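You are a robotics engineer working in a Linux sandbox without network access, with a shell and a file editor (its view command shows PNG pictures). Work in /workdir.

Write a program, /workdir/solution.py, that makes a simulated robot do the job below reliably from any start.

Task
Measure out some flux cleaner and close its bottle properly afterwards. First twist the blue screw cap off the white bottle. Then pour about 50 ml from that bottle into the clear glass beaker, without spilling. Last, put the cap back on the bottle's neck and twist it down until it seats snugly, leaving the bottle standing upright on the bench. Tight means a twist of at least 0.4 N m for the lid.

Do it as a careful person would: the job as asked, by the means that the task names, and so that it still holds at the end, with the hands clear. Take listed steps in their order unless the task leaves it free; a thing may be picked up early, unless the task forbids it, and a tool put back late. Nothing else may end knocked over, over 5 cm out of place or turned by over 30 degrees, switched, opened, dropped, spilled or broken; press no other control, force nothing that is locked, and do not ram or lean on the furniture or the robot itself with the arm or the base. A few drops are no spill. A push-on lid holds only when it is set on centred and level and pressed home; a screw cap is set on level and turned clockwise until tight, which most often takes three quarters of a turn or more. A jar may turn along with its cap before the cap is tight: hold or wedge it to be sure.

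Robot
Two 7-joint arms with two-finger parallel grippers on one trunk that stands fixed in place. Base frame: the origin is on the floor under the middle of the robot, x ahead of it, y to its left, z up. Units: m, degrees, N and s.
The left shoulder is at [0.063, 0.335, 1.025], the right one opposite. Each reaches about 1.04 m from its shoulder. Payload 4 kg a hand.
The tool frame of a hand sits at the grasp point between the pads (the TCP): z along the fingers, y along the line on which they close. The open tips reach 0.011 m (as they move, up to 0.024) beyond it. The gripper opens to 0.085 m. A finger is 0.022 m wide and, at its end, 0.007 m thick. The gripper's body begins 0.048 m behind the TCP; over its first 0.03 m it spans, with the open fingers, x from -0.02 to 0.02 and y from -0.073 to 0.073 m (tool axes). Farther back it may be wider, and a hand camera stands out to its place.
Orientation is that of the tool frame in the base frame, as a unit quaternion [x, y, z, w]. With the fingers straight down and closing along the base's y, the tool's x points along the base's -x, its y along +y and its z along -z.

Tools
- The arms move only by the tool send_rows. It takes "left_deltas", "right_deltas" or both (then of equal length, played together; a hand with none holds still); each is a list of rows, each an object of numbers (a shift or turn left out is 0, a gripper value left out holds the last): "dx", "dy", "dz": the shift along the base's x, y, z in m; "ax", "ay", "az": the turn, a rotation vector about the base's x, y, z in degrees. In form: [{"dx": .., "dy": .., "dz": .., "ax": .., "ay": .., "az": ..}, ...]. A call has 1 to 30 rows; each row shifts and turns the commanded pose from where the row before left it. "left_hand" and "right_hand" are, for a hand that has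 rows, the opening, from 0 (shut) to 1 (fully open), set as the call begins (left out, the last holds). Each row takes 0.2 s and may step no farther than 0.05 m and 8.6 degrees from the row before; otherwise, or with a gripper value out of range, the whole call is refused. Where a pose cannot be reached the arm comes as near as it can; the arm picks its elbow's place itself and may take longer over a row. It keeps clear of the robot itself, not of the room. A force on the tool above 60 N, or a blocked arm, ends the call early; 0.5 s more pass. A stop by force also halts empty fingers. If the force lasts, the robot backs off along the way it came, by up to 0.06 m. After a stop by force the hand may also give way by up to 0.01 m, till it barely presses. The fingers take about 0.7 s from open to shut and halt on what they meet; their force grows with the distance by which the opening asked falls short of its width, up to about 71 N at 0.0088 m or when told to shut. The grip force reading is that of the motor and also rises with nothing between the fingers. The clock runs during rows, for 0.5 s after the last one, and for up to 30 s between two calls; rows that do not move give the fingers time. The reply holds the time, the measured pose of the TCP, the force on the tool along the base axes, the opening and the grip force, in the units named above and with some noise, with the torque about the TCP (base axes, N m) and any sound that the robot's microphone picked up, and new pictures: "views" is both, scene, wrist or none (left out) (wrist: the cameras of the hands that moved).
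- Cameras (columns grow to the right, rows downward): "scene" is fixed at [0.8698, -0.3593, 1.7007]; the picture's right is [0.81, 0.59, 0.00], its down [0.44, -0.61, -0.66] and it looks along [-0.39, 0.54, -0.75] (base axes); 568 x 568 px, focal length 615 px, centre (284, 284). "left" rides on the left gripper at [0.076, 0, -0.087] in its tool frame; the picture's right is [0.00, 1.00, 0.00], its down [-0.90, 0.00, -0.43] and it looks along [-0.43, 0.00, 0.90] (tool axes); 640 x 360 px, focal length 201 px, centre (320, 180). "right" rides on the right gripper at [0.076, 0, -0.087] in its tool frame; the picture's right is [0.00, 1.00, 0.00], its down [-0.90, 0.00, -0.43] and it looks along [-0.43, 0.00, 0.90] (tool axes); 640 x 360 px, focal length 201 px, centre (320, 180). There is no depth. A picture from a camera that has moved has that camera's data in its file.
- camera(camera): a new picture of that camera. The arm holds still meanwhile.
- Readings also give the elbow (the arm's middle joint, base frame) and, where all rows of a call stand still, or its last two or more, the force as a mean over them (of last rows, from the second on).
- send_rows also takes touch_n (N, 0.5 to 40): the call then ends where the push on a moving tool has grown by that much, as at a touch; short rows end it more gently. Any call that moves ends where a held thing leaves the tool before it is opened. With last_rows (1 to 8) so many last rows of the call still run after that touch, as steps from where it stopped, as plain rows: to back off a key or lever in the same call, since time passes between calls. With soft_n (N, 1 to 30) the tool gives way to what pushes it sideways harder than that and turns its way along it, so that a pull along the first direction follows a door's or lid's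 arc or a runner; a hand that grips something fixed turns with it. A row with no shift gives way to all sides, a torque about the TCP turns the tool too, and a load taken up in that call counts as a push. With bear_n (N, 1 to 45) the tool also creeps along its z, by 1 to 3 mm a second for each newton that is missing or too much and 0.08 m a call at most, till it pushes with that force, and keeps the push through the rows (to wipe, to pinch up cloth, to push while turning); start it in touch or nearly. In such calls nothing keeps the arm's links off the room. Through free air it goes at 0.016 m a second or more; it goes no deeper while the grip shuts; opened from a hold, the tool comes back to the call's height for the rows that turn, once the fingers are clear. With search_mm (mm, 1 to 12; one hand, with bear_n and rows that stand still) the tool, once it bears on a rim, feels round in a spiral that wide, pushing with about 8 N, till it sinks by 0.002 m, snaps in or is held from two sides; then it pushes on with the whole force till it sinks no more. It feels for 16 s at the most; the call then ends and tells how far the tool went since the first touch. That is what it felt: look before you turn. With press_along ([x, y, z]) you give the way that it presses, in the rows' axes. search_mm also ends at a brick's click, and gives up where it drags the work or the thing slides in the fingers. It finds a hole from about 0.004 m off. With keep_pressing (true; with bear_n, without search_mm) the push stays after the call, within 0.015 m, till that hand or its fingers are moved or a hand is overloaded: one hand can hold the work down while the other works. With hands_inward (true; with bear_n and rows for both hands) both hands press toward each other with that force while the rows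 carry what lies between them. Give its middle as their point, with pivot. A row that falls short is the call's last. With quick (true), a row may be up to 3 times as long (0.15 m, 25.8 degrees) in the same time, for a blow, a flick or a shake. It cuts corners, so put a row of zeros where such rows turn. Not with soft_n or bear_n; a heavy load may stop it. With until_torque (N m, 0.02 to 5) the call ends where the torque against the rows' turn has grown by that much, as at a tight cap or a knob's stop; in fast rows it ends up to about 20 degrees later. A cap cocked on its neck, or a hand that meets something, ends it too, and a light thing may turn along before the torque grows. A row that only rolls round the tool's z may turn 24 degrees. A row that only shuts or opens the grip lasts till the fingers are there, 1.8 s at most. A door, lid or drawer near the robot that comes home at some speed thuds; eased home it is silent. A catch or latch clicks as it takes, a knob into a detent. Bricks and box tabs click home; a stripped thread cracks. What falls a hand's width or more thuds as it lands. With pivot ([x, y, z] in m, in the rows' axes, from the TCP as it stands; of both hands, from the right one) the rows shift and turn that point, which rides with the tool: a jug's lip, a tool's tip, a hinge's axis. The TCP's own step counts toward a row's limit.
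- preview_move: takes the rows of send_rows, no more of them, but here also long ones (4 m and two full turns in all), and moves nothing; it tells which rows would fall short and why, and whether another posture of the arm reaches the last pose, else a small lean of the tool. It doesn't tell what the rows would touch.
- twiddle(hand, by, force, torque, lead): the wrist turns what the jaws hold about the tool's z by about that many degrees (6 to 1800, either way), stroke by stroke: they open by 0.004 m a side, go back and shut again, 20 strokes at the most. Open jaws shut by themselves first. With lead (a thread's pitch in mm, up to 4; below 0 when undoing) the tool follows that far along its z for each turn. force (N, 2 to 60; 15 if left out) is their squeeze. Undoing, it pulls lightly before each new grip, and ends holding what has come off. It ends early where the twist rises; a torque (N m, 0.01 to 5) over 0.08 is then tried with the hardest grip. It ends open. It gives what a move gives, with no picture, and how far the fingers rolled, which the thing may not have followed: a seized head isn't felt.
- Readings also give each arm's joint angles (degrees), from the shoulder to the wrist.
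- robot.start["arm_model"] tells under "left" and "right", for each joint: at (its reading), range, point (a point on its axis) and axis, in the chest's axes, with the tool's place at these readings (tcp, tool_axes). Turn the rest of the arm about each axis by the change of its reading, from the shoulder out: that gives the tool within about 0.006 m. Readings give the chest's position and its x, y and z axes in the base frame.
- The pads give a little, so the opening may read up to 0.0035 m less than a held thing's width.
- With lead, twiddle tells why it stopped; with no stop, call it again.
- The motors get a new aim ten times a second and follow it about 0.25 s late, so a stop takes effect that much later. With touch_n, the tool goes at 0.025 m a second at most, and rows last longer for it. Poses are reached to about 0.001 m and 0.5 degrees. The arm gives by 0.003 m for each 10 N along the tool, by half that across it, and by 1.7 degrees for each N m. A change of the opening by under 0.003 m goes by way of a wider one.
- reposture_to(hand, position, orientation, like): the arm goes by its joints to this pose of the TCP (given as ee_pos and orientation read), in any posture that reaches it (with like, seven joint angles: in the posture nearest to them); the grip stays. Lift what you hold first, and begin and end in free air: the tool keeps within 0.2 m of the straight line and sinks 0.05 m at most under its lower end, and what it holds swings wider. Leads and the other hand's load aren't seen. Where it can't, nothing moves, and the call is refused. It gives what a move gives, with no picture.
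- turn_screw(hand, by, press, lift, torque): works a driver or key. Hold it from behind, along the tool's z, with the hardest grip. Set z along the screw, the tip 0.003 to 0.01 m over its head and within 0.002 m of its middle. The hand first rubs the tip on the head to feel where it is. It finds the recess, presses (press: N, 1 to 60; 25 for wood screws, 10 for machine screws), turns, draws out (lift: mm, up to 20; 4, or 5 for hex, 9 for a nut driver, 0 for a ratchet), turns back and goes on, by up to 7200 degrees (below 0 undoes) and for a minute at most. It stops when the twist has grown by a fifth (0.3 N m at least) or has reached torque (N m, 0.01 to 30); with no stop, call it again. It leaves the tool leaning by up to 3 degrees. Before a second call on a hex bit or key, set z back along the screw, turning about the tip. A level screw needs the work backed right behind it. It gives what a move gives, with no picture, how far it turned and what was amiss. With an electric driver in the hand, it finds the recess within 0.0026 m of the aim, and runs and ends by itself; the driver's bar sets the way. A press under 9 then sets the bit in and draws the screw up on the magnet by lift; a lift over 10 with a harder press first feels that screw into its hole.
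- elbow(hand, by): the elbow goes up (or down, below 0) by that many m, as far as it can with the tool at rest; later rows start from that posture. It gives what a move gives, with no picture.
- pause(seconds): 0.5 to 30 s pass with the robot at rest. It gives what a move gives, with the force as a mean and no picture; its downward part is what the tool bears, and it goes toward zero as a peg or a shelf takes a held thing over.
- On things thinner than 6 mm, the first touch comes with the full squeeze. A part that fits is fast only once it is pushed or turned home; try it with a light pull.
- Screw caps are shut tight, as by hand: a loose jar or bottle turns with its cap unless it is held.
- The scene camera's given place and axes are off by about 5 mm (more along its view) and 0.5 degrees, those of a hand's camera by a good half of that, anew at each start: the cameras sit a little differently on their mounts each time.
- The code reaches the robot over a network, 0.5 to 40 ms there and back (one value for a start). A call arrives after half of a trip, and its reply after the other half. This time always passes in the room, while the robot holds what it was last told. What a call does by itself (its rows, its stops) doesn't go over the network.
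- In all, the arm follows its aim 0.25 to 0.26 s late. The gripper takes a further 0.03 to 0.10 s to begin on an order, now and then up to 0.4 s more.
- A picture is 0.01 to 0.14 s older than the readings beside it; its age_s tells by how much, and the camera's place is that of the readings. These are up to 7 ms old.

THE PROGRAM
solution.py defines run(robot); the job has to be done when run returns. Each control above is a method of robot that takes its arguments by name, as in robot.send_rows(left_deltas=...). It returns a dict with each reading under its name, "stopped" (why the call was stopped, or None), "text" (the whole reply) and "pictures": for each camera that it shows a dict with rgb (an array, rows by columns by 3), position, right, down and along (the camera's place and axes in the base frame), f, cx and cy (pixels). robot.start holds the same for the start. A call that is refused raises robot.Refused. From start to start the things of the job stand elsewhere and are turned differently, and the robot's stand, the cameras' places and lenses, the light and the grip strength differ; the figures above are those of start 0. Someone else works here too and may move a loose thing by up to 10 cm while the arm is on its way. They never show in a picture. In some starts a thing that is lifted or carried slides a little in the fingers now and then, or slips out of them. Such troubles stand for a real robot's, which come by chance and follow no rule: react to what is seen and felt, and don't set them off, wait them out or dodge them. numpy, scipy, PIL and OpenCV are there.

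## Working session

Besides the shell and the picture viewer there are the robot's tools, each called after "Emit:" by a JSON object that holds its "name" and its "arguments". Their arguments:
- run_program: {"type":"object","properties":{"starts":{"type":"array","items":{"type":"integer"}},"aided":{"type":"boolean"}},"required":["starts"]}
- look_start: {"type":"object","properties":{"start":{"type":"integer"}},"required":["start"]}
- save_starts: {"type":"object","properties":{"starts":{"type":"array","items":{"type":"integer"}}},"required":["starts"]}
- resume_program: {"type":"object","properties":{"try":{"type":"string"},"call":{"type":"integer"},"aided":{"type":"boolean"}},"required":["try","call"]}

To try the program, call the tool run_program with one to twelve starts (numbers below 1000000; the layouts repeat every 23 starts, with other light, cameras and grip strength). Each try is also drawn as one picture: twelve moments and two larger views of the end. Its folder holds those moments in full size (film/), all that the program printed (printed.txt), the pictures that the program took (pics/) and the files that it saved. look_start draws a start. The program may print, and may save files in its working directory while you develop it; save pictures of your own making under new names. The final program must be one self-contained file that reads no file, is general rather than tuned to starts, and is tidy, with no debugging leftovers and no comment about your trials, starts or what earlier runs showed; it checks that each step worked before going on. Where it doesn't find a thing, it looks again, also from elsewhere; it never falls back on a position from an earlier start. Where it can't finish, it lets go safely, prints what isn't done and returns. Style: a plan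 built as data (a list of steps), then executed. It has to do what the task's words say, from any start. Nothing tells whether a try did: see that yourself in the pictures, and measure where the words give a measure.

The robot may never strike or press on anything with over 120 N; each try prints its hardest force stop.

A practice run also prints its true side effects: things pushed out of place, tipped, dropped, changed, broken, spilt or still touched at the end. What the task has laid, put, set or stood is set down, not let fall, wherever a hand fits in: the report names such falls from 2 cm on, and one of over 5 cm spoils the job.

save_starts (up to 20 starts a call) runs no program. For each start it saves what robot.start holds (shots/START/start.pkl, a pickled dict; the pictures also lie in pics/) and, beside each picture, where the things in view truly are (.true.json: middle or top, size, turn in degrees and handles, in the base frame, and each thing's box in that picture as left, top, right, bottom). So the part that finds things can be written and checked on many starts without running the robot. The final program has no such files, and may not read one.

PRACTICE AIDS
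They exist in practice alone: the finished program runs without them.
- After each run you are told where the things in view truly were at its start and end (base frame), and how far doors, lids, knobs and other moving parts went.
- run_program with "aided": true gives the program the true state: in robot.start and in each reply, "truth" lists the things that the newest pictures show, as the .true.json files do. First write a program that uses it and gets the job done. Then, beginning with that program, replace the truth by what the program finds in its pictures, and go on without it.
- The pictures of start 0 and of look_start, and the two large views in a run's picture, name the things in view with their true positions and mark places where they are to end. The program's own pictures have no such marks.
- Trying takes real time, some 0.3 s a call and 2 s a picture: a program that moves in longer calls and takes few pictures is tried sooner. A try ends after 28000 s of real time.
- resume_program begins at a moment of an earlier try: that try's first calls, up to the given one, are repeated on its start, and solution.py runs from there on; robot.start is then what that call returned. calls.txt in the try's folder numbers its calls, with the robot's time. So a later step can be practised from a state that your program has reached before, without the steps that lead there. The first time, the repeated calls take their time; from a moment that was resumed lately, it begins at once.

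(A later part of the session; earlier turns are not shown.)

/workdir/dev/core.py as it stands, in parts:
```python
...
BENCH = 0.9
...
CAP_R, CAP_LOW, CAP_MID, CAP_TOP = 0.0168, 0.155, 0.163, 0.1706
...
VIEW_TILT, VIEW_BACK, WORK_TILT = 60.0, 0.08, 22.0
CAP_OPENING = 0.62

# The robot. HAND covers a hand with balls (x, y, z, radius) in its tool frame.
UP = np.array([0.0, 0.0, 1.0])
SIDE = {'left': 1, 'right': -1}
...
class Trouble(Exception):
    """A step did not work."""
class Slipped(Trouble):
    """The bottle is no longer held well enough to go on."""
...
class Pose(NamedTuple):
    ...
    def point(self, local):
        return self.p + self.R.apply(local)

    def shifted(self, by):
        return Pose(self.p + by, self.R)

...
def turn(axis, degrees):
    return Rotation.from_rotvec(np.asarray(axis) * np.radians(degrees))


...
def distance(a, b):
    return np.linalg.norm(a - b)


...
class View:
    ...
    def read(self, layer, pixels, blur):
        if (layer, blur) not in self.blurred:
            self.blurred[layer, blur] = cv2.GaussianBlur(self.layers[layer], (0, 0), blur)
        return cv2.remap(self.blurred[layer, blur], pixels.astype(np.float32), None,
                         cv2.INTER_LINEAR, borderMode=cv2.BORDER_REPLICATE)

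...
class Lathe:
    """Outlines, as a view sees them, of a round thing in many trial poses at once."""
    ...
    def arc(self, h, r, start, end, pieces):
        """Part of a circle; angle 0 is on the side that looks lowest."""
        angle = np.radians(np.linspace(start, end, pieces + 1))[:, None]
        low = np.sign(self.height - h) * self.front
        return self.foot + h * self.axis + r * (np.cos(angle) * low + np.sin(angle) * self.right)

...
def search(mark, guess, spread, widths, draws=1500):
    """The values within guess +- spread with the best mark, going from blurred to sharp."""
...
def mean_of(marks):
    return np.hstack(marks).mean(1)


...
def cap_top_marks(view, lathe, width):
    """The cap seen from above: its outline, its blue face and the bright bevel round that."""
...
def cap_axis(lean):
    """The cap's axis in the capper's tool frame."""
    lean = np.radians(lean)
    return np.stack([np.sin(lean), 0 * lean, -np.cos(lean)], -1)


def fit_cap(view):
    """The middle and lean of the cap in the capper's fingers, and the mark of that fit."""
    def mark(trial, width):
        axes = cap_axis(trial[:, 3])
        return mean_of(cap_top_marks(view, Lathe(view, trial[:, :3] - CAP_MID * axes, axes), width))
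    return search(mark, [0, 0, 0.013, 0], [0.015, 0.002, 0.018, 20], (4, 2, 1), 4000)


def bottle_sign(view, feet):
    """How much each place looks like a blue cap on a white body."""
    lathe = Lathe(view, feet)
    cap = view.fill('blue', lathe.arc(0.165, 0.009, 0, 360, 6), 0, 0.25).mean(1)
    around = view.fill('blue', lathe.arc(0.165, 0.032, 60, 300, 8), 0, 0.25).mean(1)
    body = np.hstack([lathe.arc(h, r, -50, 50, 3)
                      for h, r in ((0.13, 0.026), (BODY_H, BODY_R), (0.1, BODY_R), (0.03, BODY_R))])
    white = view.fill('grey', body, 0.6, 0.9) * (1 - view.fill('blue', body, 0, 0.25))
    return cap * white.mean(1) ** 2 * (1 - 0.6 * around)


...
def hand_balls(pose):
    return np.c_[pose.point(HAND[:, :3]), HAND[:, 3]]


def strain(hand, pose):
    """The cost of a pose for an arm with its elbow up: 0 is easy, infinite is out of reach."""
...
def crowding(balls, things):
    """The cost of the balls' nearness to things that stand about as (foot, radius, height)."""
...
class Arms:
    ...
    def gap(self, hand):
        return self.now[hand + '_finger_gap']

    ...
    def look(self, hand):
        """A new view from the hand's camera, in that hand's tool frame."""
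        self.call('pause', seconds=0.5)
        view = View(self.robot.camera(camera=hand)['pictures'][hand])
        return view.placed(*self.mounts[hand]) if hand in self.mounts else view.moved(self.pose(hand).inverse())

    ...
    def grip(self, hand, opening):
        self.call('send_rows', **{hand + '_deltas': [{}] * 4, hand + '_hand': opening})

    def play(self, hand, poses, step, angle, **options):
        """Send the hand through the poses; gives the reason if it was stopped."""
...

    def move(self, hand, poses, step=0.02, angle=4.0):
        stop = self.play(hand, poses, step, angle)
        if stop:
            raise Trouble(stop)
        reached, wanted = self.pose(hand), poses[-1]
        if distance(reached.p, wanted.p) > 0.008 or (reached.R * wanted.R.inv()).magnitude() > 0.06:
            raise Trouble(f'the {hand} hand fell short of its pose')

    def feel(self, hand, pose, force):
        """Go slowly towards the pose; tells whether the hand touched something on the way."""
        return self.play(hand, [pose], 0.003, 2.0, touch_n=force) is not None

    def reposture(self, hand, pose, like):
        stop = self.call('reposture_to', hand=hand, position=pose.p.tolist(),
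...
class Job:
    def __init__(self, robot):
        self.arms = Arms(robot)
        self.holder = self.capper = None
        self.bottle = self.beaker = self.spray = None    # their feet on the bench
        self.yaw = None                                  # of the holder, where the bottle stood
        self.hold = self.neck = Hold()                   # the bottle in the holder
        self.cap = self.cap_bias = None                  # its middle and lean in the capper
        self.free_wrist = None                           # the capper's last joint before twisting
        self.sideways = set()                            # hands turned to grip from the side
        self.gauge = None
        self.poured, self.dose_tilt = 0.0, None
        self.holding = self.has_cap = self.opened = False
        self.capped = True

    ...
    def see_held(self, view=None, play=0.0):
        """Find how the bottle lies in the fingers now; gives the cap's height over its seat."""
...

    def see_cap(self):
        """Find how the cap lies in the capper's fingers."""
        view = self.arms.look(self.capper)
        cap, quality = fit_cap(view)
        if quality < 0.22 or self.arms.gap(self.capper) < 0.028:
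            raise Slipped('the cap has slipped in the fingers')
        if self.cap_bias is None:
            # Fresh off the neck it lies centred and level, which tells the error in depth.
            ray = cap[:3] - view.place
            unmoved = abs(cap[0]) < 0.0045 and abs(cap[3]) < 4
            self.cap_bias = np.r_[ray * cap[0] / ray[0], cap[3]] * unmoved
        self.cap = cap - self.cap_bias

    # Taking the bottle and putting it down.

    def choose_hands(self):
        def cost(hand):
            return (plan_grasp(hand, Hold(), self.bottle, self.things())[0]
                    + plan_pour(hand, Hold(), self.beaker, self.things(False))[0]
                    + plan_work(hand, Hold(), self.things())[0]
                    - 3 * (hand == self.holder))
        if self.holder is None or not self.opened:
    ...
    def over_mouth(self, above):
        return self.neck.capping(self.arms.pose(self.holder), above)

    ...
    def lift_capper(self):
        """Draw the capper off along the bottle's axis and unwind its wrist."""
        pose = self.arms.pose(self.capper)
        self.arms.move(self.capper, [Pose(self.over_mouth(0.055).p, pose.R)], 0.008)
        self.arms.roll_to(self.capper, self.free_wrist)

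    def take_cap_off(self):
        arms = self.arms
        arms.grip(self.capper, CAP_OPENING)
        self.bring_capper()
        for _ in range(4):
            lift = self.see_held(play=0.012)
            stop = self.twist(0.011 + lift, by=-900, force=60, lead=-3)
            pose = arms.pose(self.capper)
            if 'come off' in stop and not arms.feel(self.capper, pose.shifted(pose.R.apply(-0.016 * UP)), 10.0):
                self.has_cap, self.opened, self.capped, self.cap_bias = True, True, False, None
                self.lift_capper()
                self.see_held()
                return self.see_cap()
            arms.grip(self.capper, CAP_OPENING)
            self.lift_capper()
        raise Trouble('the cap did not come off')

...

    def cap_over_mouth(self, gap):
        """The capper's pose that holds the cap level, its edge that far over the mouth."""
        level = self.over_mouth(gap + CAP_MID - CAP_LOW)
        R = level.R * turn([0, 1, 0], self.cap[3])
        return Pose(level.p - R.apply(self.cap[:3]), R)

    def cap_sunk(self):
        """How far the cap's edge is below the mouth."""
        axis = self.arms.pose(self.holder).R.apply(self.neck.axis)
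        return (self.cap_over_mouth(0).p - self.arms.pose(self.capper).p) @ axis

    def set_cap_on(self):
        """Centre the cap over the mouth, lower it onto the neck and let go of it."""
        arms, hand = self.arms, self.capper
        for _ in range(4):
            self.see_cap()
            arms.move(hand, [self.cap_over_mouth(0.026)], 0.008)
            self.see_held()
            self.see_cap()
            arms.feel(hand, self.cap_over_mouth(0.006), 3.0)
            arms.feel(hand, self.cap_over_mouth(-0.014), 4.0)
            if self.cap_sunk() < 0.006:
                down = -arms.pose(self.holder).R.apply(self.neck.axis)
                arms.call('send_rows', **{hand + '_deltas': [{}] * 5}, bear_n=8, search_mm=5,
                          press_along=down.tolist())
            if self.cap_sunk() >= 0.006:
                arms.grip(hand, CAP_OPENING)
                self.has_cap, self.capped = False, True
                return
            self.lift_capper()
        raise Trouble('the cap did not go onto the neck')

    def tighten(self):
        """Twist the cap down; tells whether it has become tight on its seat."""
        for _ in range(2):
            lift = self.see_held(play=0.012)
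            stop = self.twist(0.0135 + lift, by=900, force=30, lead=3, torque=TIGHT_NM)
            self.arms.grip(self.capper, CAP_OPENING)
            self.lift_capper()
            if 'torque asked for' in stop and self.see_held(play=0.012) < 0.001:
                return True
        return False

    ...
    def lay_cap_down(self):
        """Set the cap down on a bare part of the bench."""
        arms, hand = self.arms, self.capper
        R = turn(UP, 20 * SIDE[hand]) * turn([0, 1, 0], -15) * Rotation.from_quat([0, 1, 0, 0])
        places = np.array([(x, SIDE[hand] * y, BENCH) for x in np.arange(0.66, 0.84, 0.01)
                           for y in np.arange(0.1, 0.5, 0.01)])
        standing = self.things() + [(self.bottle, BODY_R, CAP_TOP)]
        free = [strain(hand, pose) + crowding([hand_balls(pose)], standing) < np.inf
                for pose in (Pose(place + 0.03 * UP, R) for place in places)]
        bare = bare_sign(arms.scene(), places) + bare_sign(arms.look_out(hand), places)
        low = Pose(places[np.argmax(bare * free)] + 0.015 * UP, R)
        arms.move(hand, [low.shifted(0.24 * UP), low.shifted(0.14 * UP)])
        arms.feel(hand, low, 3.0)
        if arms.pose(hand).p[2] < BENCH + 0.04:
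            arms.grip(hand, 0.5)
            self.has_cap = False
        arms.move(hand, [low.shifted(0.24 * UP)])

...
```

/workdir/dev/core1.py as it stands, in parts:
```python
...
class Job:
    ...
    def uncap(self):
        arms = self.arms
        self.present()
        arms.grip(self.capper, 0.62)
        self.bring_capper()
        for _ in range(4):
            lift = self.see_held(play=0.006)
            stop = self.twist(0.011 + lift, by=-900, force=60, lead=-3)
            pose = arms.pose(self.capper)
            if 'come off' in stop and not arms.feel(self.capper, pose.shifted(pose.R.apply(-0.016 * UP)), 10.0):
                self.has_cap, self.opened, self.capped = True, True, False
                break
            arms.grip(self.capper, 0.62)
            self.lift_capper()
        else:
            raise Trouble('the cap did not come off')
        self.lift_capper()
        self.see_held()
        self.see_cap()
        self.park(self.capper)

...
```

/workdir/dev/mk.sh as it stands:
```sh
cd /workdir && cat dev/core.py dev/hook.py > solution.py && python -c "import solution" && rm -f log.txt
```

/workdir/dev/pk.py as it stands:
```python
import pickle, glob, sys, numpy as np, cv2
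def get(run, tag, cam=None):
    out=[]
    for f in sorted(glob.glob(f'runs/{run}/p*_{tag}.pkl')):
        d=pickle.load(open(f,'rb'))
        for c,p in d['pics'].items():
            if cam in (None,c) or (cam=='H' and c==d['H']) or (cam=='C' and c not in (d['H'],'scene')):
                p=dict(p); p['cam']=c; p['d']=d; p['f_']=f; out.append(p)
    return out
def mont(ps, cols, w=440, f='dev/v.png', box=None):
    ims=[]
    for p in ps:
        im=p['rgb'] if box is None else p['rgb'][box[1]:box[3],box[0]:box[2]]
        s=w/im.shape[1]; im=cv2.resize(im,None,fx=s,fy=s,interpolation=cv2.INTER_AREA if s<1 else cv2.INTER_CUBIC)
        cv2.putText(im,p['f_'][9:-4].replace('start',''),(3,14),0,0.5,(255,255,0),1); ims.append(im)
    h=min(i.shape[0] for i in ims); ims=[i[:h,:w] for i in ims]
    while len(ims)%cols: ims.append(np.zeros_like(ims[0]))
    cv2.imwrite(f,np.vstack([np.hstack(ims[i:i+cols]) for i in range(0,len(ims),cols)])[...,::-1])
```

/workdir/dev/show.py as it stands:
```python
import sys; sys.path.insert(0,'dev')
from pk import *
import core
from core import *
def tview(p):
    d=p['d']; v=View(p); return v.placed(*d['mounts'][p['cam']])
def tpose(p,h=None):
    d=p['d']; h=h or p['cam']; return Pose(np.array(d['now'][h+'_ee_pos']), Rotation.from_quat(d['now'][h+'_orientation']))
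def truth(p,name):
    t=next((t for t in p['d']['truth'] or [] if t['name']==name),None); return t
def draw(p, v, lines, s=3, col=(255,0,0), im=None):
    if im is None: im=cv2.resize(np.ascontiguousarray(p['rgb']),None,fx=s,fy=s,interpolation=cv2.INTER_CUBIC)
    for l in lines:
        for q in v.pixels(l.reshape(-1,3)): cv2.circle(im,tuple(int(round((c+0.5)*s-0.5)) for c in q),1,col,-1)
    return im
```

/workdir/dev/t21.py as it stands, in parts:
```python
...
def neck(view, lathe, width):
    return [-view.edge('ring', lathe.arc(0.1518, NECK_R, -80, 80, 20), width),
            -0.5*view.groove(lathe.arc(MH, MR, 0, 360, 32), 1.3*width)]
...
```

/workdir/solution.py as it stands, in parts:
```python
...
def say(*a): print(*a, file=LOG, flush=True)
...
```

Emit:
{"name": "run_program", "arguments": {"starts": [6,2,4,1], "aided": true}}

```text
start 6: the program ran to its end; ended at 272 s after 115 calls; force stops 0; side effects: wash/cap is still touched; picture: runs/011_start6/film.png
truly, at the start (base frame, m): flux cleaner bottle middle [0.814, 0.093, 0.984], turned -80.0 degrees; lab beaker middle [0.831, -0.052, 0.947], turned -133.0 degrees; steel parts dish middle [0.683, -0.17, 0.921], turned -90.0 degrees
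truly, at the end (base frame, m): flux cleaner bottle middle [0.816, 0.093, 0.984], turned -81.0 degrees; lab beaker middle [0.831, -0.052, 0.947], turned -133.0 degrees; lid middle [0.757, -0.364, 1.16], turned -82.0 degrees; marker pen middle [0.72, -0.4, 0.909], turned -70.0 degrees; flux cleaner spray bottle trigger middle [0.983, 0.241, 1.08], turned to -0.0 degrees (shut 0.0, open 20.0); flux cleaner spray bottle middle [0.983, 0.21, 1.012], turned -90.0 degrees; steel parts dish middle [0.683, -0.17, 0.921], turned -90.0 degrees; magnifying glass middle [0.74, -0.63, 0.909], turned -95.0 degrees; ink pad middle [0.94, 0.4, 0.908], turned -90.0 degrees; desk fan vanes middle [1.034, -0.664, 1.165], turned to 0.0 degrees (shut 0.0, open 180.0)
truly, parts that move: flux cleaner spray bottle trigger turns from 0 (shut) to 20 (open) degrees: -0 at the start, -0 to -0 on the way, -0 at the end; left side bench drawer slides from 0 (shut) to 415 (open) mm: 0 at the start, 0 to 0 on the way, 0 at the end; right side bench drawer slides from 0 (shut) to 415 (open) mm: 0 at the start, 0 to 0 on the way, 0 at the end; desk fan vanes turns from 0 (shut) to 180 (open) degrees: 0 at the start, 0 to 0 on the way, 0 at the end
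Not done: screw the cap back on (the right hand fell short of its pose).
Not done: clear the hands (the right hand fell short of its pose).

start 2: the program ran to its end; ended at 363 s after 162 calls; force stops 0; side effects: wash/cap is still touched; picture: runs/011_start2/film.png
truly, at the start (base frame, m): flux cleaner bottle middle [0.763, 0.131, 0.984], turned -114.0 degrees; lab beaker middle [0.779, -0.07, 0.947], turned -132.0 degrees
truly, at the end (base frame, m): flux cleaner bottle middle [0.762, 0.131, 0.984], turned -102.0 degrees; lab beaker middle [0.779, -0.07, 0.947], turned -132.0 degrees; lid middle [0.751, 0.453, 1.164], turned -132.0 degrees; lot card middle [0.71, 0.43, 0.9], turned -88.0 degrees; lot card middle [0.71, 0.27, 0.9], turned -93.0 degrees; rubber stamp middle [0.91, 0.43, 0.939], turned -90.0 degrees; parts scale tare button middle [0.674, 0.615, 0.919], slid to -0.0 (shut 0.0, open 0.002); flux cleaner spray bottle trigger middle [1.031, 0.141, 1.08], turned to -0.0 degrees (shut 0.0, open 20.0); parts scale middle [0.76, 0.67, 0.909], turned -90.0 degrees; ink pad middle [0.94, 0.3, 0.908], turned -90.0 degrees; flux cleaner spray bottle middle [1.031, 0.11, 1.012], turned -90.0 degrees; left side bench drawer middle [0.787, 0.354, 0.778], slid to 0.0 (shut 0.0, open 0.415); steel parts dish middle [0.731, -0.27, 0.921], turned -90.0 degrees; sponge middle [1.1, 0.45, 0.916]
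truly, parts that move: flux cleaner spray bottle trigger turns from 0 (shut) to 20 (open) degrees: -0 at the start, -0 to -0 on the way, -0 at the end; parts scale tare button slides from 0 (shut) to 2 (open) mm: -0 at the start, -0 to -0 on the way, -0 at the end; left side bench drawer slides from 0 (shut) to 415 (open) mm: 0 at the start, 0 to 0 on the way, 0 at the end
Not done: screw the cap back on (the cap did not go onto the neck).
Not done: clear the hands (the left hand fell short of its pose).

start 4: the program ran to its end; ended at 278 s after 131 calls; force stops 0; side effects: wash/cap is still touched; picture: runs/011_start4/film.png
truly, at the start (base frame, m): flux cleaner bottle middle [0.632, 0.268, 0.984], turned -3.0 degrees; lab beaker middle [0.646, 0.058, 0.947], turned -52.0 degrees; lid middle [0.632, 0.268, 1.063], turned -3.0 degrees; steel parts dish middle [0.696, -0.22, 0.921], turned -90.0 degrees
truly, at the end (base frame, m): flux cleaner bottle middle [0.632, 0.269, 0.984], turned -4.0 degrees; lab beaker middle [0.646, 0.058, 0.947], turned -52.0 degrees; lid middle [0.752, 0.444, 1.166], turned -31.0 degrees; lot card middle [0.71, 0.48, 0.9], turned -88.0 degrees; lot card middle [0.71, 0.32, 0.9], turned -93.0 degrees; rubber stamp middle [0.91, 0.48, 0.939], turned -90.0 degrees; ink pad middle [0.94, 0.35, 0.908], turned -90.0 degrees; parts scale tare button middle [0.674, 0.665, 0.919], slid to -0.0 (shut 0.0, open 0.002); flux cleaner spray bottle trigger middle [0.996, 0.191, 1.08], turned to -0.0 degrees (shut 0.0, open 20.0); parts scale middle [0.76, 0.72, 0.909], turned -90.0 degrees; left side bench drawer middle [0.787, 0.404, 0.778], slid to 0.0 (shut 0.0, open 0.415); flux cleaner spray bottle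 middle [0.996, 0.16, 1.012], turned -90.0 degrees; sponge middle [1.1, 0.5, 0.916]
truly, parts that move: flux cleaner spray bottle trigger turns from 0 (shut) to 20 (open) degrees: -0 at the start, -0 to -0 on the way, -0 at the end; left side bench drawer slides from 0 (shut) to 415 (open) mm: 0 at the start, 0 to 0 on the way, 0 at the end; parts scale tare button slides from 0 (shut) to 2 (open) mm: -0 at the start, -0 to -0 on the way, -0 at the end
Not done: screw the cap back on (the left hand fell short of its pose).
Not done: clear the hands (the left hand fell short of its pose).

start 1: the program ran to its end; ended at 48 s after 30 calls; force stops 0; side effects: none; picture: runs/011_start1/film.png
truly, at the start (base frame, m): flux cleaner bottle middle [0.724, -0.019, 0.984], turned 13.0 degrees; lab beaker middle [0.928, -0.022, 0.947], turned -125.0 degrees; lot card middle [0.56, 0.27, 0.9], turned -93.0 degrees; lid middle [0.724, -0.019, 1.063], turned 13.0 degrees
truly, at the end (base frame, m): flux cleaner bottle middle [0.726, -0.016, 0.984], turned 6.0 degrees; lab beaker middle [0.928, -0.022, 0.947], turned -125.0 degrees; lid middle [0.726, -0.016, 1.063], turned 6.0 degrees; steel parts dish middle [0.737, -0.27, 0.921], turned -90.0 degrees; lot card middle [0.56, 0.43, 0.9], turned -88.0 degrees; lot card middle [0.56, 0.27, 0.9], turned -93.0 degrees; ink pad middle [0.79, 0.3, 0.908], turned -90.0 degrees; flux cleaner spray bottle middle [1.037, 0.11, 1.012], turned -90.0 degrees; flux cleaner spray bottle trigger middle [1.037, 0.141, 1.08], turned to -0.0 degrees (shut 0.0, open 20.0)
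truly, parts that move: flux cleaner spray bottle trigger turns from 0 (shut) to 20 (open) degrees: -0 at the start, -0 to -0 on the way, -0 at the end
Not done: pick up the bottle (the right hand fell short of its pose).
Not done: twist the cap off (an earlier step failed).
Not done: pour 50 ml into the beaker (an earlier step failed).
Not done: screw the cap back on (an earlier step failed).
Not done: stand the bottle on the bench (an earlier step failed).
```

```bash
cd /workdir && for k in 6 2 4; do echo == $k; awk '/millilitres/{n++} n>=2' runs/011_start$k/log.txt | grep -v fit_cap | cut -c1-260 | head -32; done; echo == 1; cut -c1-260 runs/011_start1/log.txt
```

```text
== 6
    76 millilitres 51.95131413202285 tilt 84.57 rim 0.58/0.60 peak 0.45
    81 fit_held mouth [ 77.67  -0.21 -17.45] lean -11.4 roll -0.2 lift 0.0 q 0.60 err [-0.46  0.26 -0.66] gap 0.0671
    81 present [ 0.68 -0.3   1.14]
    82 bring_capper [-4.7, 28.1, -1.0, 46.8, -11.3, 86.2, 122.4]
    84 see_cap err [ 0.32  0.32 -1.82] lean -0.2
    87 fit_held mouth [ 77.71  -0.2  -17.53] lean -11.5 roll -0.1 lift 0.0 q 0.59 err [ 0.35 -0.06 -0.64] gap 0.0671
    89 see_cap err [ 0.69  0.35 -2.34] lean -0.4
91 217.4 recap/set_cap_on send_rows  stopped in row 6 (right hand): the force on the tool changed by as much as was asked; the commanded pose now lies on the row's line, as far along as the tool got 
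    91 cap_sunk -2.0 true lid-bottle [14.12 -0.36  1.55]
92 234.7 recap/set_cap_on send_rows   ['the right tool went since the first touch: [-0.0006, 0.0048, -0.0004]']
    92 cap_sunk -1.6 true lid-bottle [12.79  0.38 -0.89]
!!! TROUBLE 93 Trouble ('the right hand fell short of its pose',) ['recap', 'set_cap_on', 'lift_capper'] [22.6, 56.5, -31.1, 68.3, 32.4, -17.1, 19.3] [-4.1, 28.3, -2.5, 49.1, -10.4, 83.9, 120.4]
    100 fit_held mouth [ 77.39  -0.27 -18.57] lean -12.1 roll -0.2 lift 0.0 q 0.60 err [ 0.07  0.51 -0.88] gap 0.0671
    103 fit_held mouth [ 77.39  -0.25 -18.58] lean -12.1 roll -0.2 lift 0.0 q 0.60 err [ 0.45  0.45 -1.08] gap 0.0671
105 256.6 put_bottle_down/let_bottle_go pause  force [-0.09, 0.11, -2.28]  
106 258.3 put_bottle_down/let_bottle_go send_rows  stopped in row 6 (left hand): the force on the tool changed by as much as was asked; the commanded pose now lies on the row's line, as far along as the tool got 
107 260.8 put_bottle_down/let_bottle_go pause  force [0.05, -0.21, -0.08]  
    111 fit_standing err [-0.72  0.17] q 0.48
!!! TROUBLE 115 Trouble ('the right hand fell short of its pose',) ['clear_hands', 'lay_cap_down'] [8.8, 25.2, -10.9, 107.2, -3.6, -30.2, 7.5] [0.3, 52.0, -2.1, 3.2, 9.4, 105.3, 162.5]
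END 272.3
== 2
    77 millilitres 40.546294651628884 tilt 83.99 rim 0.53/0.53 peak 0.40
    80 fit_held mouth [ 78.24  -0.18 -19.53] lean -11.8 roll -0.0 lift 0.0 q 0.39 err [-0.22 -0.21 -0.71] gap 0.0667
83 192.0 pour/dose pause  force [-0.01, -0.02, -2.01]  
    88 fit_held mouth [ 77.95  -0.17 -20.46] lean -12.2 roll -0.0 lift 0.0 q 0.42 err [-0.02 -0.15 -1.43] gap 0.0667
    88 millilitres 50.97688457707068 tilt 84.60 rim 0.56/0.53 peak 0.44
    93 fit_held mouth [ 77.91  -0.27 -20.34] lean -12.0 roll -0.2 lift 0.0 q 0.47 err [-0.46 -0.51 -1.25] gap 0.0667
    93 present [0.68 0.3  1.14]
    94 bring_capper [6.8, 28.9, 24.7, 45.8, -26.6, 90.4, 128.7]
    96 see_cap err [-0.14 -0.21 -1.12] lean 0.6
    99 fit_held mouth [ 77.97  -0.27 -20.43] lean -12.3 roll -0.2 lift 0.0 q 0.42 err [-0.45 -0.63 -0.79] gap 0.0667
    101 see_cap err [ 0.48 -0.74 -2.2 ] lean 0.2
103 224.3 recap/set_cap_on send_rows  stopped in row 5 (left hand): the force on the tool changed by as much as was asked; the commanded pose now lies on the row's line, as far along as the tool got 
    103 cap_sunk -2.2 true lid-bottle [13.76 -3.75 -2.93]
104 241.9 recap/set_cap_on send_rows   ['the left tool went since the first touch: [-0.0033, -0.0011, -0.0012]']
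    104 cap_sunk -2.1 true lid-bottle [11.58 -5.14 -5.45]
    108 see_cap err [ 0.29 -0.43 -1.6 ] lean 0.1
    111 fit_held mouth [ 77.95  -0.17 -20.4 ] lean -12.4 roll -0.1 lift 0.0 q 0.42 err [ 0.28 -0.25 -1.16] gap 0.0667
    113 see_cap err [ 0.93 -0.36 -1.44] lean 0.1
115 253.0 recap/set_cap_on send_rows  stopped in row 5 (left hand): the force on the tool changed by as much as was asked; the commanded pose now lies on the row's line, as far along as the tool got 
    115 cap_sunk -2.0 true lid-bottle [12.71 -2.37 -4.38]
116 270.5 recap/set_cap_on send_rows   ['the left tool went since the first touch: [-0.0025, 0.0003, -0.0015]']
    116 cap_sunk -1.8 true lid-bottle [12.04 -4.15 -6.  ]
    120 see_cap err [ 1.13 -0.11 -1.68] lean 0.2
    123 fit_held mouth [ 77.97  -0.23 -20.45] lean -12.3 roll -0.2 lift 0.0 q 0.41 err [-0.46 -0.08 -0.91] gap 0.0661
    125 see_cap err [ 0.8   0.1  -1.85] lean 0.3
127 281.6 recap/set_cap_on send_rows  stopped in row 5 (left hand): the force on the tool changed by as much as was asked; the commanded pose now lies on the row's line, as far along as the tool got 
    127 cap_sunk -2.3 true lid-bottle [12.74 -3.48 -5.62]
128 299.0 recap/set_cap_on send_rows   ['the left tool went since the first touch: [-0.0021, 0.0011, -0.0034]']
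    128 cap_sunk -2.2 true lid-bottle [11.71 -4.9  -7.12]
    132 see_cap err [ 0.74 -0.33 -2.14] lean 0.5
    135 fit_held mouth [ 77.84  -0.11 -20.66] lean -12.5 roll -0.1 lift 0.0 q 0.42 err [-0.43  0.18 -0.82] gap 0.0661
    137 see_cap err [ 1.02 -0.08 -1.68] lean 0.5
== 4
    77 millilitres 48.464582010311155 tilt 84.26 rim 0.56/0.56 peak 0.46
79 182.8 present/carry send_rows  flux IN HAND [-16.    0.4  -4.3] tilt 2;  
    82 fit_held mouth [ 63.56   0.3  -32.92] lean -18.1 roll 0.1 lift 0.0 q 0.44 err [-0.57 -0.01 -0.59] gap 0.0648
83 187.2 recap/present send_rows  flux IN HAND [-16.5  -0.2  -8.1] tilt 22;  
    85 fit_held mouth [ 62.82   0.33 -35.22] lean -19.2 roll 0.2 lift 0.0 q 0.44 err [-0.45 -0.29 -0.21] gap 0.0648
    85 present [0.68 0.3  1.14]
    86 bring_capper [-21.3, 31.9, -42.1, 46.8, 15.2, 86.0, 109.6]
    88 see_cap err [-13.96   0.17  12.4 ] lean 22.0
89 194.8 recap/set_cap_on send_rows  lid IN HAND [ 0.9 -0.1 13.9] tilt 31;  
    91 fit_held mouth [ 62.84   0.32 -35.25] lean -19.2 roll 0.2 lift 0.0 q 0.41 err [-0.29 -0.31 -0.16] gap 0.0648
    93 see_cap err [ 0.01 -0.2  -0.97] lean 1.1
95 202.5 recap/set_cap_on send_rows  stopped in row 5 (left hand): the force on the tool changed by as much as was asked; the commanded pose now lies on the row's line, as far along as the tool got 
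    95 cap_sunk -1.8 true lid-bottle [11.59  1.12 -7.68]
96 210.0 recap/set_cap_on send_rows  stopped in row 5 (left hand): it sank and bears again, or is held from two sides; the commanded pose is now the measured one ['the left tool went since the first touch: [0.0004, 0.0014, -0.0043]']
    96 cap_sunk -1.5 true lid-bottle [11.72  0.99 -6.78]
    100 see_cap err [-14.11  -0.5   12.15] lean 21.9
101 215.8 recap/set_cap_on send_rows  lid IN HAND [ 0.7  0.2 10.2] tilt 31;  
    103 fit_held mouth [ 62.85   0.33 -35.26] lean -19.3 roll 0.2 lift 0.0 q 0.41 err [-0.54  0.31  0.28] gap 0.0648
    105 see_cap err [-0.61 -0.11 -1.52] lean 0.6
107 223.4 recap/set_cap_on send_rows  stopped in row 6 (left hand): the force on the tool changed by as much as was asked; the commanded pose now lies on the row's line, as far along as the tool got 
    107 cap_sunk -1.5 true lid-bottle [11.55 -0.21 -8.17]
108 240.8 recap/set_cap_on send_rows   ['the left tool went since the first touch: [0.0044, -0.0034, -0.0086]']
    108 cap_sunk -1.2 true lid-bottle [11.53  1.21 -5.82]
!!! TROUBLE 109 Trouble ('the left hand fell short of its pose',) ['recap', 'set_cap_on', 'lift_capper'] [-19.6, 32.7, -38.8, 51.2, 13.6, 81.4, 105.3] [26.8, 55.1, -28.3, 62.8, 18.2, -4.8, 29.0]
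    116 fit_held mouth [ 62.79   0.34 -35.18] lean -19.4 roll 0.3 lift 0.0 q 0.47 err [0.03 0.49 0.44] gap 0.0648
    119 fit_held mouth [ 62.78   0.32 -35.16] lean -19.4 roll 0.3 lift 0.0 q 0.46 err [ 0.32 -0.    0.09] gap 0.0648
121 262.0 put_bottle_down/let_bottle_go pause  force [0.04, -0.11, -1.89]  
122 263.8 put_bottle_down/let_bottle_go send_rows  stopped in row 6 (right hand): the force on the tool changed by as much as was asked; the commanded pose now lies on the row's line, as far along as the tool got 
123 266.3 put_bottle_down/let_bottle_go pause  force [0.26, 0.31, -0.28]  
    127 fit_standing err [0.13 0.08] q 0.33
!!! TROUBLE 131 Trouble ('the left hand fell short of its pose',) ['clear_hands', 'lay_cap_down'] [-8.1, 52.4, -28.8, 3.3, 32.7, 103.9, 168.2] [57.8, 30.1, 11.4, 97.5, -12.2, -24.8, 4.3]
END 278.0
== 1
    3 fit_mount [ 1.86 -1.35 -2.58] q 0.75
    6 fit_mount [0.65 1.93 2.22] q 0.77
    10 scan bottle_sign [729. -17.] err [5. 2.] strength 2.33
    10 scan beaker_sign [924. -20.] err [-4.  2.] strength 1.14
    10 scan spray_sign [1020.   97.] err [nan nan] strength 3.00
    10 choose_hands right
    14 fit_standing err [-0.78  0.82] q 0.34
    17 fit_standing err [-1.23  0.06] q 0.35
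    20 fit_standing err [-0.84 -0.28] q 0.36
22 35.3 take_bottle send_rows  flux IN HAND [-4.   0.5  0.7] tilt 0;  
23 37.2 take_bottle send_rows  flux MOVED [3. 1. 0.];  
24 38.2 check_hold/see_held pause  flux IN HAND [-62.7  -0.2  13.1] tilt 0;  
    25 fit_held mouth [ 37.85  -0.5  -13.27] lean -39.6 roll -0.5 lift 0.0 q 0.13 err [35.81  0.39 27.2 ] gap 0.0432
26 39.6 check_hold/see_held pause  flux IN HAND [-66.2  -0.1  13.1] tilt 0;  
    27 fit_held mouth [ 35.65  -0.21 -15.14] lean -39.8 roll 1.6 lift 0.0 q 0.17 err [37.35 -2.46 25.46] gap 0.0401
!!! TROUBLE 27 Slipped ('the bottle has slipped in the fingers',) ['take_bottle', 'check_hold', 'see_held'] [14.8, -13.9, 6.0, 93.1, 23.6, 62.3, 147.7] [8.1, 39.7, -24.8, 107.7, -6.8, -45.9, 19.7]
28 42.4 take_bottle/let_bottle_go pause  force [0.03, 1.71, 20.13]  
!!! TROUBLE 30 Trouble ('the right hand fell short of its pose',) ['take_bottle', 'let_bottle_go', 'back_away'] [14.8, -13.9, 6.0, 93.1, 23.6, 62.3, 147.7] [4.8, 23.3, -25.9, 118.1, -10.1, -36.1, 16.5]
!!! TROUBLE 30 Trouble ('an earlier step failed',) [] [14.8, -13.9, 6.0, 93.1, 23.6, 62.3, 147.7] [4.8, 23.3, -25.9, 118.1, -10.1, -36.1, 16.5]
!!! TROUBLE 30 Trouble ('an earlier step failed',) [] [14.8, -13.9, 6.0, 93.1, 23.6, 62.3, 147.7] [4.8, 23.3, -25.9, 118.1, -10.1, -36.1, 16.5]
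!!! TROUBLE 30 Trouble ('an earlier step failed',) [] [14.8, -13.9, 6.0, 93.1, 23.6, 62.3, 147.7] [4.8, 23.3, -25.9, 118.1, -10.1, -36.1, 16.5]
!!! TROUBLE 30 Trouble ('an earlier step failed',) [] [14.8, -13.9, 6.0, 93.1, 23.6, 62.3, 147.7] [4.8, 23.3, -25.9, 118.1, -10.1, -36.1, 16.5]
END 48.1
```

```bash
cd /workdir && python - <<'E'
import sys; sys.path.insert(0,'dev')
from show import *
sel=[p for p in get('011_start4','*see_cap') if any(k in p['f_'] for k in ('p088','p093'))]+get('011_start2','*see_cap')[1:3]
ims=[]
for p in sel:
    v=tview(p); c,q=fit_cap(v); a=cap_axis(c[3]); L=Lathe(v,(c[:3]-CAP_MID*a)[None],a[None])
    lines=[L.arc(CAP_TOP,0.0161,85,275,20),L.arc(CAP_LOW,0.0163,-70,70,14),L.arc(0.17,0.0161,-65,65,20)]
    im=draw(p,v,lines,4); ims.append(im[200:900,940:1620]); print(p['f_'],c,q)
cv2.imwrite('dev/v.png',np.vstack([np.hstack(ims[:2]),np.hstack(ims[2:])])[...,::-1])
E
```

```text
runs/011_start4/p088_set_cap_on-see_cap.pkl [-1.44614486e-02 -2.87907414e-04  3.04944969e-02  1.99992800e+01] 0.2830982
runs/011_start4/p093_set_cap_on-see_cap.pkl [-7.41927357e-04  1.73556149e-04  1.40138806e-02 -9.02763580e-01] 0.37568256
runs/011_start2/p096_set_cap_on-see_cap.pkl [-3.37847299e-03 -1.53348629e-04  1.75497697e-02 -1.28104989e+00] 0.32944864
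runs/011_start2/p101_set_cap_on-see_cap.pkl [-2.89527364e-03 -1.80842206e-04  1.70883252e-02 -1.70881014e+00] 0.33055618
```

View /workdir/dev/v.png

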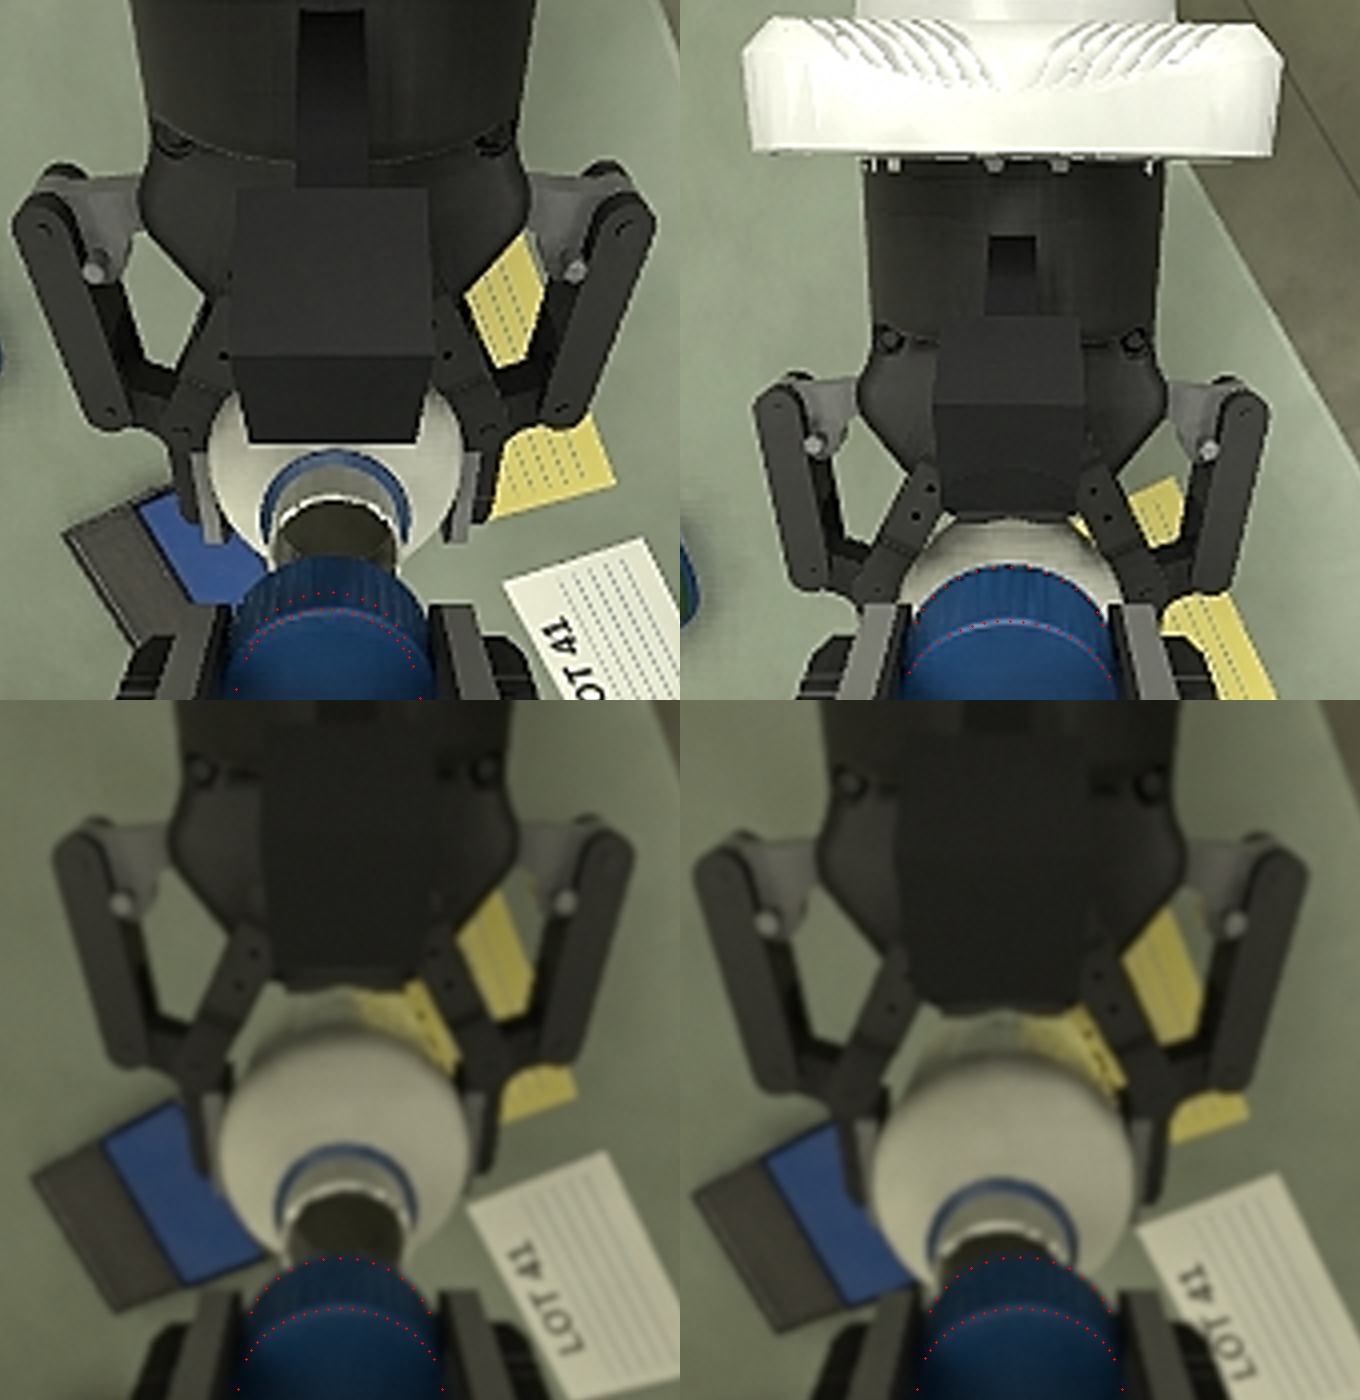

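```bash
cd /workdir && cat > dev/ed.py <<'E'
class Ed:
    def __init__(s,f): s.f=f; s.s=open(f).read()
    def rep(s,a,b):
        assert s.s.count(a)==1,(s.s.count(a),a); s.s=s.s.replace(a,b)
    def between(s,a,b,new):
        assert s.s.count(a)==1,(s.s.count(a),a)
        i=s.s.index(a); j=s.s.index(b,i); s.s=s.s[:i]+new+s.s[j:]
    def save(s): open(s.f,'w').write(s.s)
E
grep -n "def fit_cap" -A8 dev/core.py | head -12; python - <<'E'
import sys; sys.path.insert(0,'dev')
from ed import Ed
e=Ed('dev/core.py')
e.between("def fit_cap(","def bottle_sign(",'''def fit_cap(view, last):
    """The middle and lean of the cap in the capper's fingers, and the mark of that fit."""
    def mark(trial, width):
        axes = cap_axis(trial[:, 3])
        return mean_of(cap_top_marks(view, Lathe(view, trial[:, :3] - CAP_MID * axes, axes), width))
    fits = (search(mark, last, [0.005, 0.001, 0.005, 4], (2, 1), 2500),
            search(mark, FRESH_CAP, [0.014, 0.001, 0.014, 14], (3, 1.5, 1), 6000))
    return max(fits, key=lambda fit: fit[1])


''')
e.rep("CAP_OPENING = 0.62\n",'''
# How the cap is held: its middle and lean in the capper when it has just come off.
CAP_OPENING = 0.62
FRESH_CAP = np.array([0.0, 0.0, 0.015, 0.0])
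PROBES_MM = [(0, 0), (1.2, 0), (-1.2, 0), (2.4, 0), (-2.4, 0), (0.6, 1), (-0.6, -1), (0.6, -1), (-0.6, 1)]
''')
e.between("    def see_cap(","    # Taking the bottle",'''    def see_cap(self):
        """Find how the cap lies in the capper's fingers, by its change since it came off."""
        seen, quality = fit_cap(self.arms.look(self.capper), self.cap)
        if quality < 0.22 or self.arms.gap(self.capper) < 0.028:
            raise Slipped('the cap has slipped in the fingers')
        if self.fresh_look is None:
            self.fresh_look = FRESH_CAP if has_slid(seen - FRESH_CAP, 3) else seen
        change = seen - self.fresh_look
        self.cap = FRESH_CAP + change * has_slid(change, 1)

''')
e.rep('''def bottle_sign(''','''def has_slid(change, slack):
    """Whether a change in the cap's fit is more than the fit's error, which is large in depth."""
    across, depth = change[:3] @ [0.8, 0, 0.6], change[:3] @ [-0.6, 0, 0.8]
    return (np.abs([across, depth, change[3]]) > slack * np.array([0.0006, 0.0025, 2.5])).any()


def bottle_sign(''')
e.rep("        self.cap = self.cap_bias = None                  # its middle and lean in the capper\n","        self.cap = self.fresh_look = None                # the cap in the capper\n")
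e.rep("                self.has_cap, self.opened, self.capped, self.cap_bias = True, True, False, None\n","                self.has_cap, self.opened, self.capped = True, True, False\n                self.cap, self.fresh_look = FRESH_CAP, None\n")
e.between("    def move(self","    def feel(",'''    def move(self, hand, poses, step=0.02, angle=4.0):
        """Go through the poses, and make up for any give that the arm had at the outset."""
        wanted = poses[-1]
        for way, near in ((poses, 0.002), ([wanted], 0.008)):
            stop = self.play(hand, way, step, angle)
            if stop:
                raise Trouble(stop)
            reached = self.pose(hand)
            if distance(reached.p, wanted.p) < near and (reached.R * wanted.R.inv()).magnitude() < 8 * near:
                return
        raise Trouble(f'the {hand} hand fell short of its pose')

''')
e.between("    def cap_over_mouth(","    def cap_sunk(",'''    def cap_over_mouth(self, gap, aside_mm=(0, 0)):
        """The capper's pose that holds the cap level, its edge that far over the mouth."""
        level = self.over_mouth(gap + CAP_MID - CAP_LOW)
        R = level.R * turn([0, 1, 0], self.cap[3])
        return Pose(level.point(np.r_[aside_mm, 0] / 1000) - R.apply(self.cap[:3]), R)

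''')
e.between("    def set_cap_on(","    def tighten(",'''    def set_cap_on(self):
        """Centre the cap over the mouth, feel it onto the neck and let go of it."""
        arms, hand = self.arms, self.capper
        for _ in range(3):
            self.see_cap()
            arms.move(hand, [self.cap_over_mouth(0.026)], 0.008)
            self.see_held()
            self.see_cap()
            for aside in PROBES_MM:
                arms.move(hand, [self.cap_over_mouth(0.005, aside)], 0.004)
                arms.feel(hand, self.cap_over_mouth(-0.014, aside), 4.0)
                if self.cap_sunk() > 0.005:
                    arms.grip(hand, CAP_OPENING)
                    self.has_cap, self.capped = False, True
                    return
            self.lift_capper()
        raise Trouble('the cap did not go onto the neck')

''')
e.rep('''        places = np.array([(x, SIDE[hand] * y, BENCH) for x in np.arange(0.66, 0.84, 0.01)
                           for y in np.arange(0.1, 0.5, 0.01)])''','''        places = np.array([(x, SIDE[hand] * y, BENCH) for x in np.arange(0.62, 0.82, 0.01)
                           for y in np.arange(0.1, 0.5, 0.01)])''')
e.rep("turn([0, 1, 0], -15) * Rotation.from_quat([0, 1, 0, 0])\n        places","turn([0, 1, 0], -20) * Rotation.from_quat([0, 1, 0, 0])\n        places")
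e.rep('''        free = [strain(hand, pose) + crowding([hand_balls(pose)], standing) < np.inf
                for pose in (Pose(place + 0.03 * UP, R) for place in places)]''','''        free = [strain(hand, pose.shifted(0.22 * UP)) + crowding([hand_balls(pose)], standing) < 3
                for pose in (Pose(place + 0.03 * UP, R) for place in places)]''')
e.save()
E
sh dev/mk.sh
cat >> solution.py <<'E'
# tolerance sweep
_set = Job.set_cap_on
def sweep(s):
    arms, hand = s.arms, s.capper
    s.see_cap(); arms.move(hand, [s.cap_over_mouth(0.026)], 0.008); s.see_held(); s.see_cap()
    res = []
    for aside in [(x, 0) for x in np.arange(-2.5, 2.6, 0.5)] + [(0, y) for y in (-2, -1.5, -1, -0.5, 0.5, 1, 1.5, 2)]:
        arms.move(hand, [s.cap_over_mouth(0.005, aside)], 0.004)
        arms.feel(hand, s.cap_over_mouth(-0.004, aside), 4.0)
        axis = arms.pose(s.holder).R.apply(s.neck.axis)
        res.append(f"{aside[0]:.1f},{aside[1]:.1f}:{(s.cap_over_mouth(0).p - arms.pose(hand).p) @ axis * 1000:.1f}")
    say('SWEEP', ' '.join(res)); s.lift_capper()
    return _set(s)
Job.set_cap_on = sweep
E
```

```text
296:def fit_cap(view):
297-    """The middle and lean of the cap in the capper's fingers, and the mark of that fit."""
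298-    def mark(trial, width):
299-        axes = cap_axis(trial[:, 3])
300-        return mean_of(cap_top_marks(view, Lathe(view, trial[:, :3] - CAP_MID * axes, axes), width))
301-    return search(mark, [0, 0, 0.013, 0], [0.015, 0.002, 0.018, 20], (4, 2, 1), 4000)
302-
303-
304-def bottle_sign(view, feet):
```

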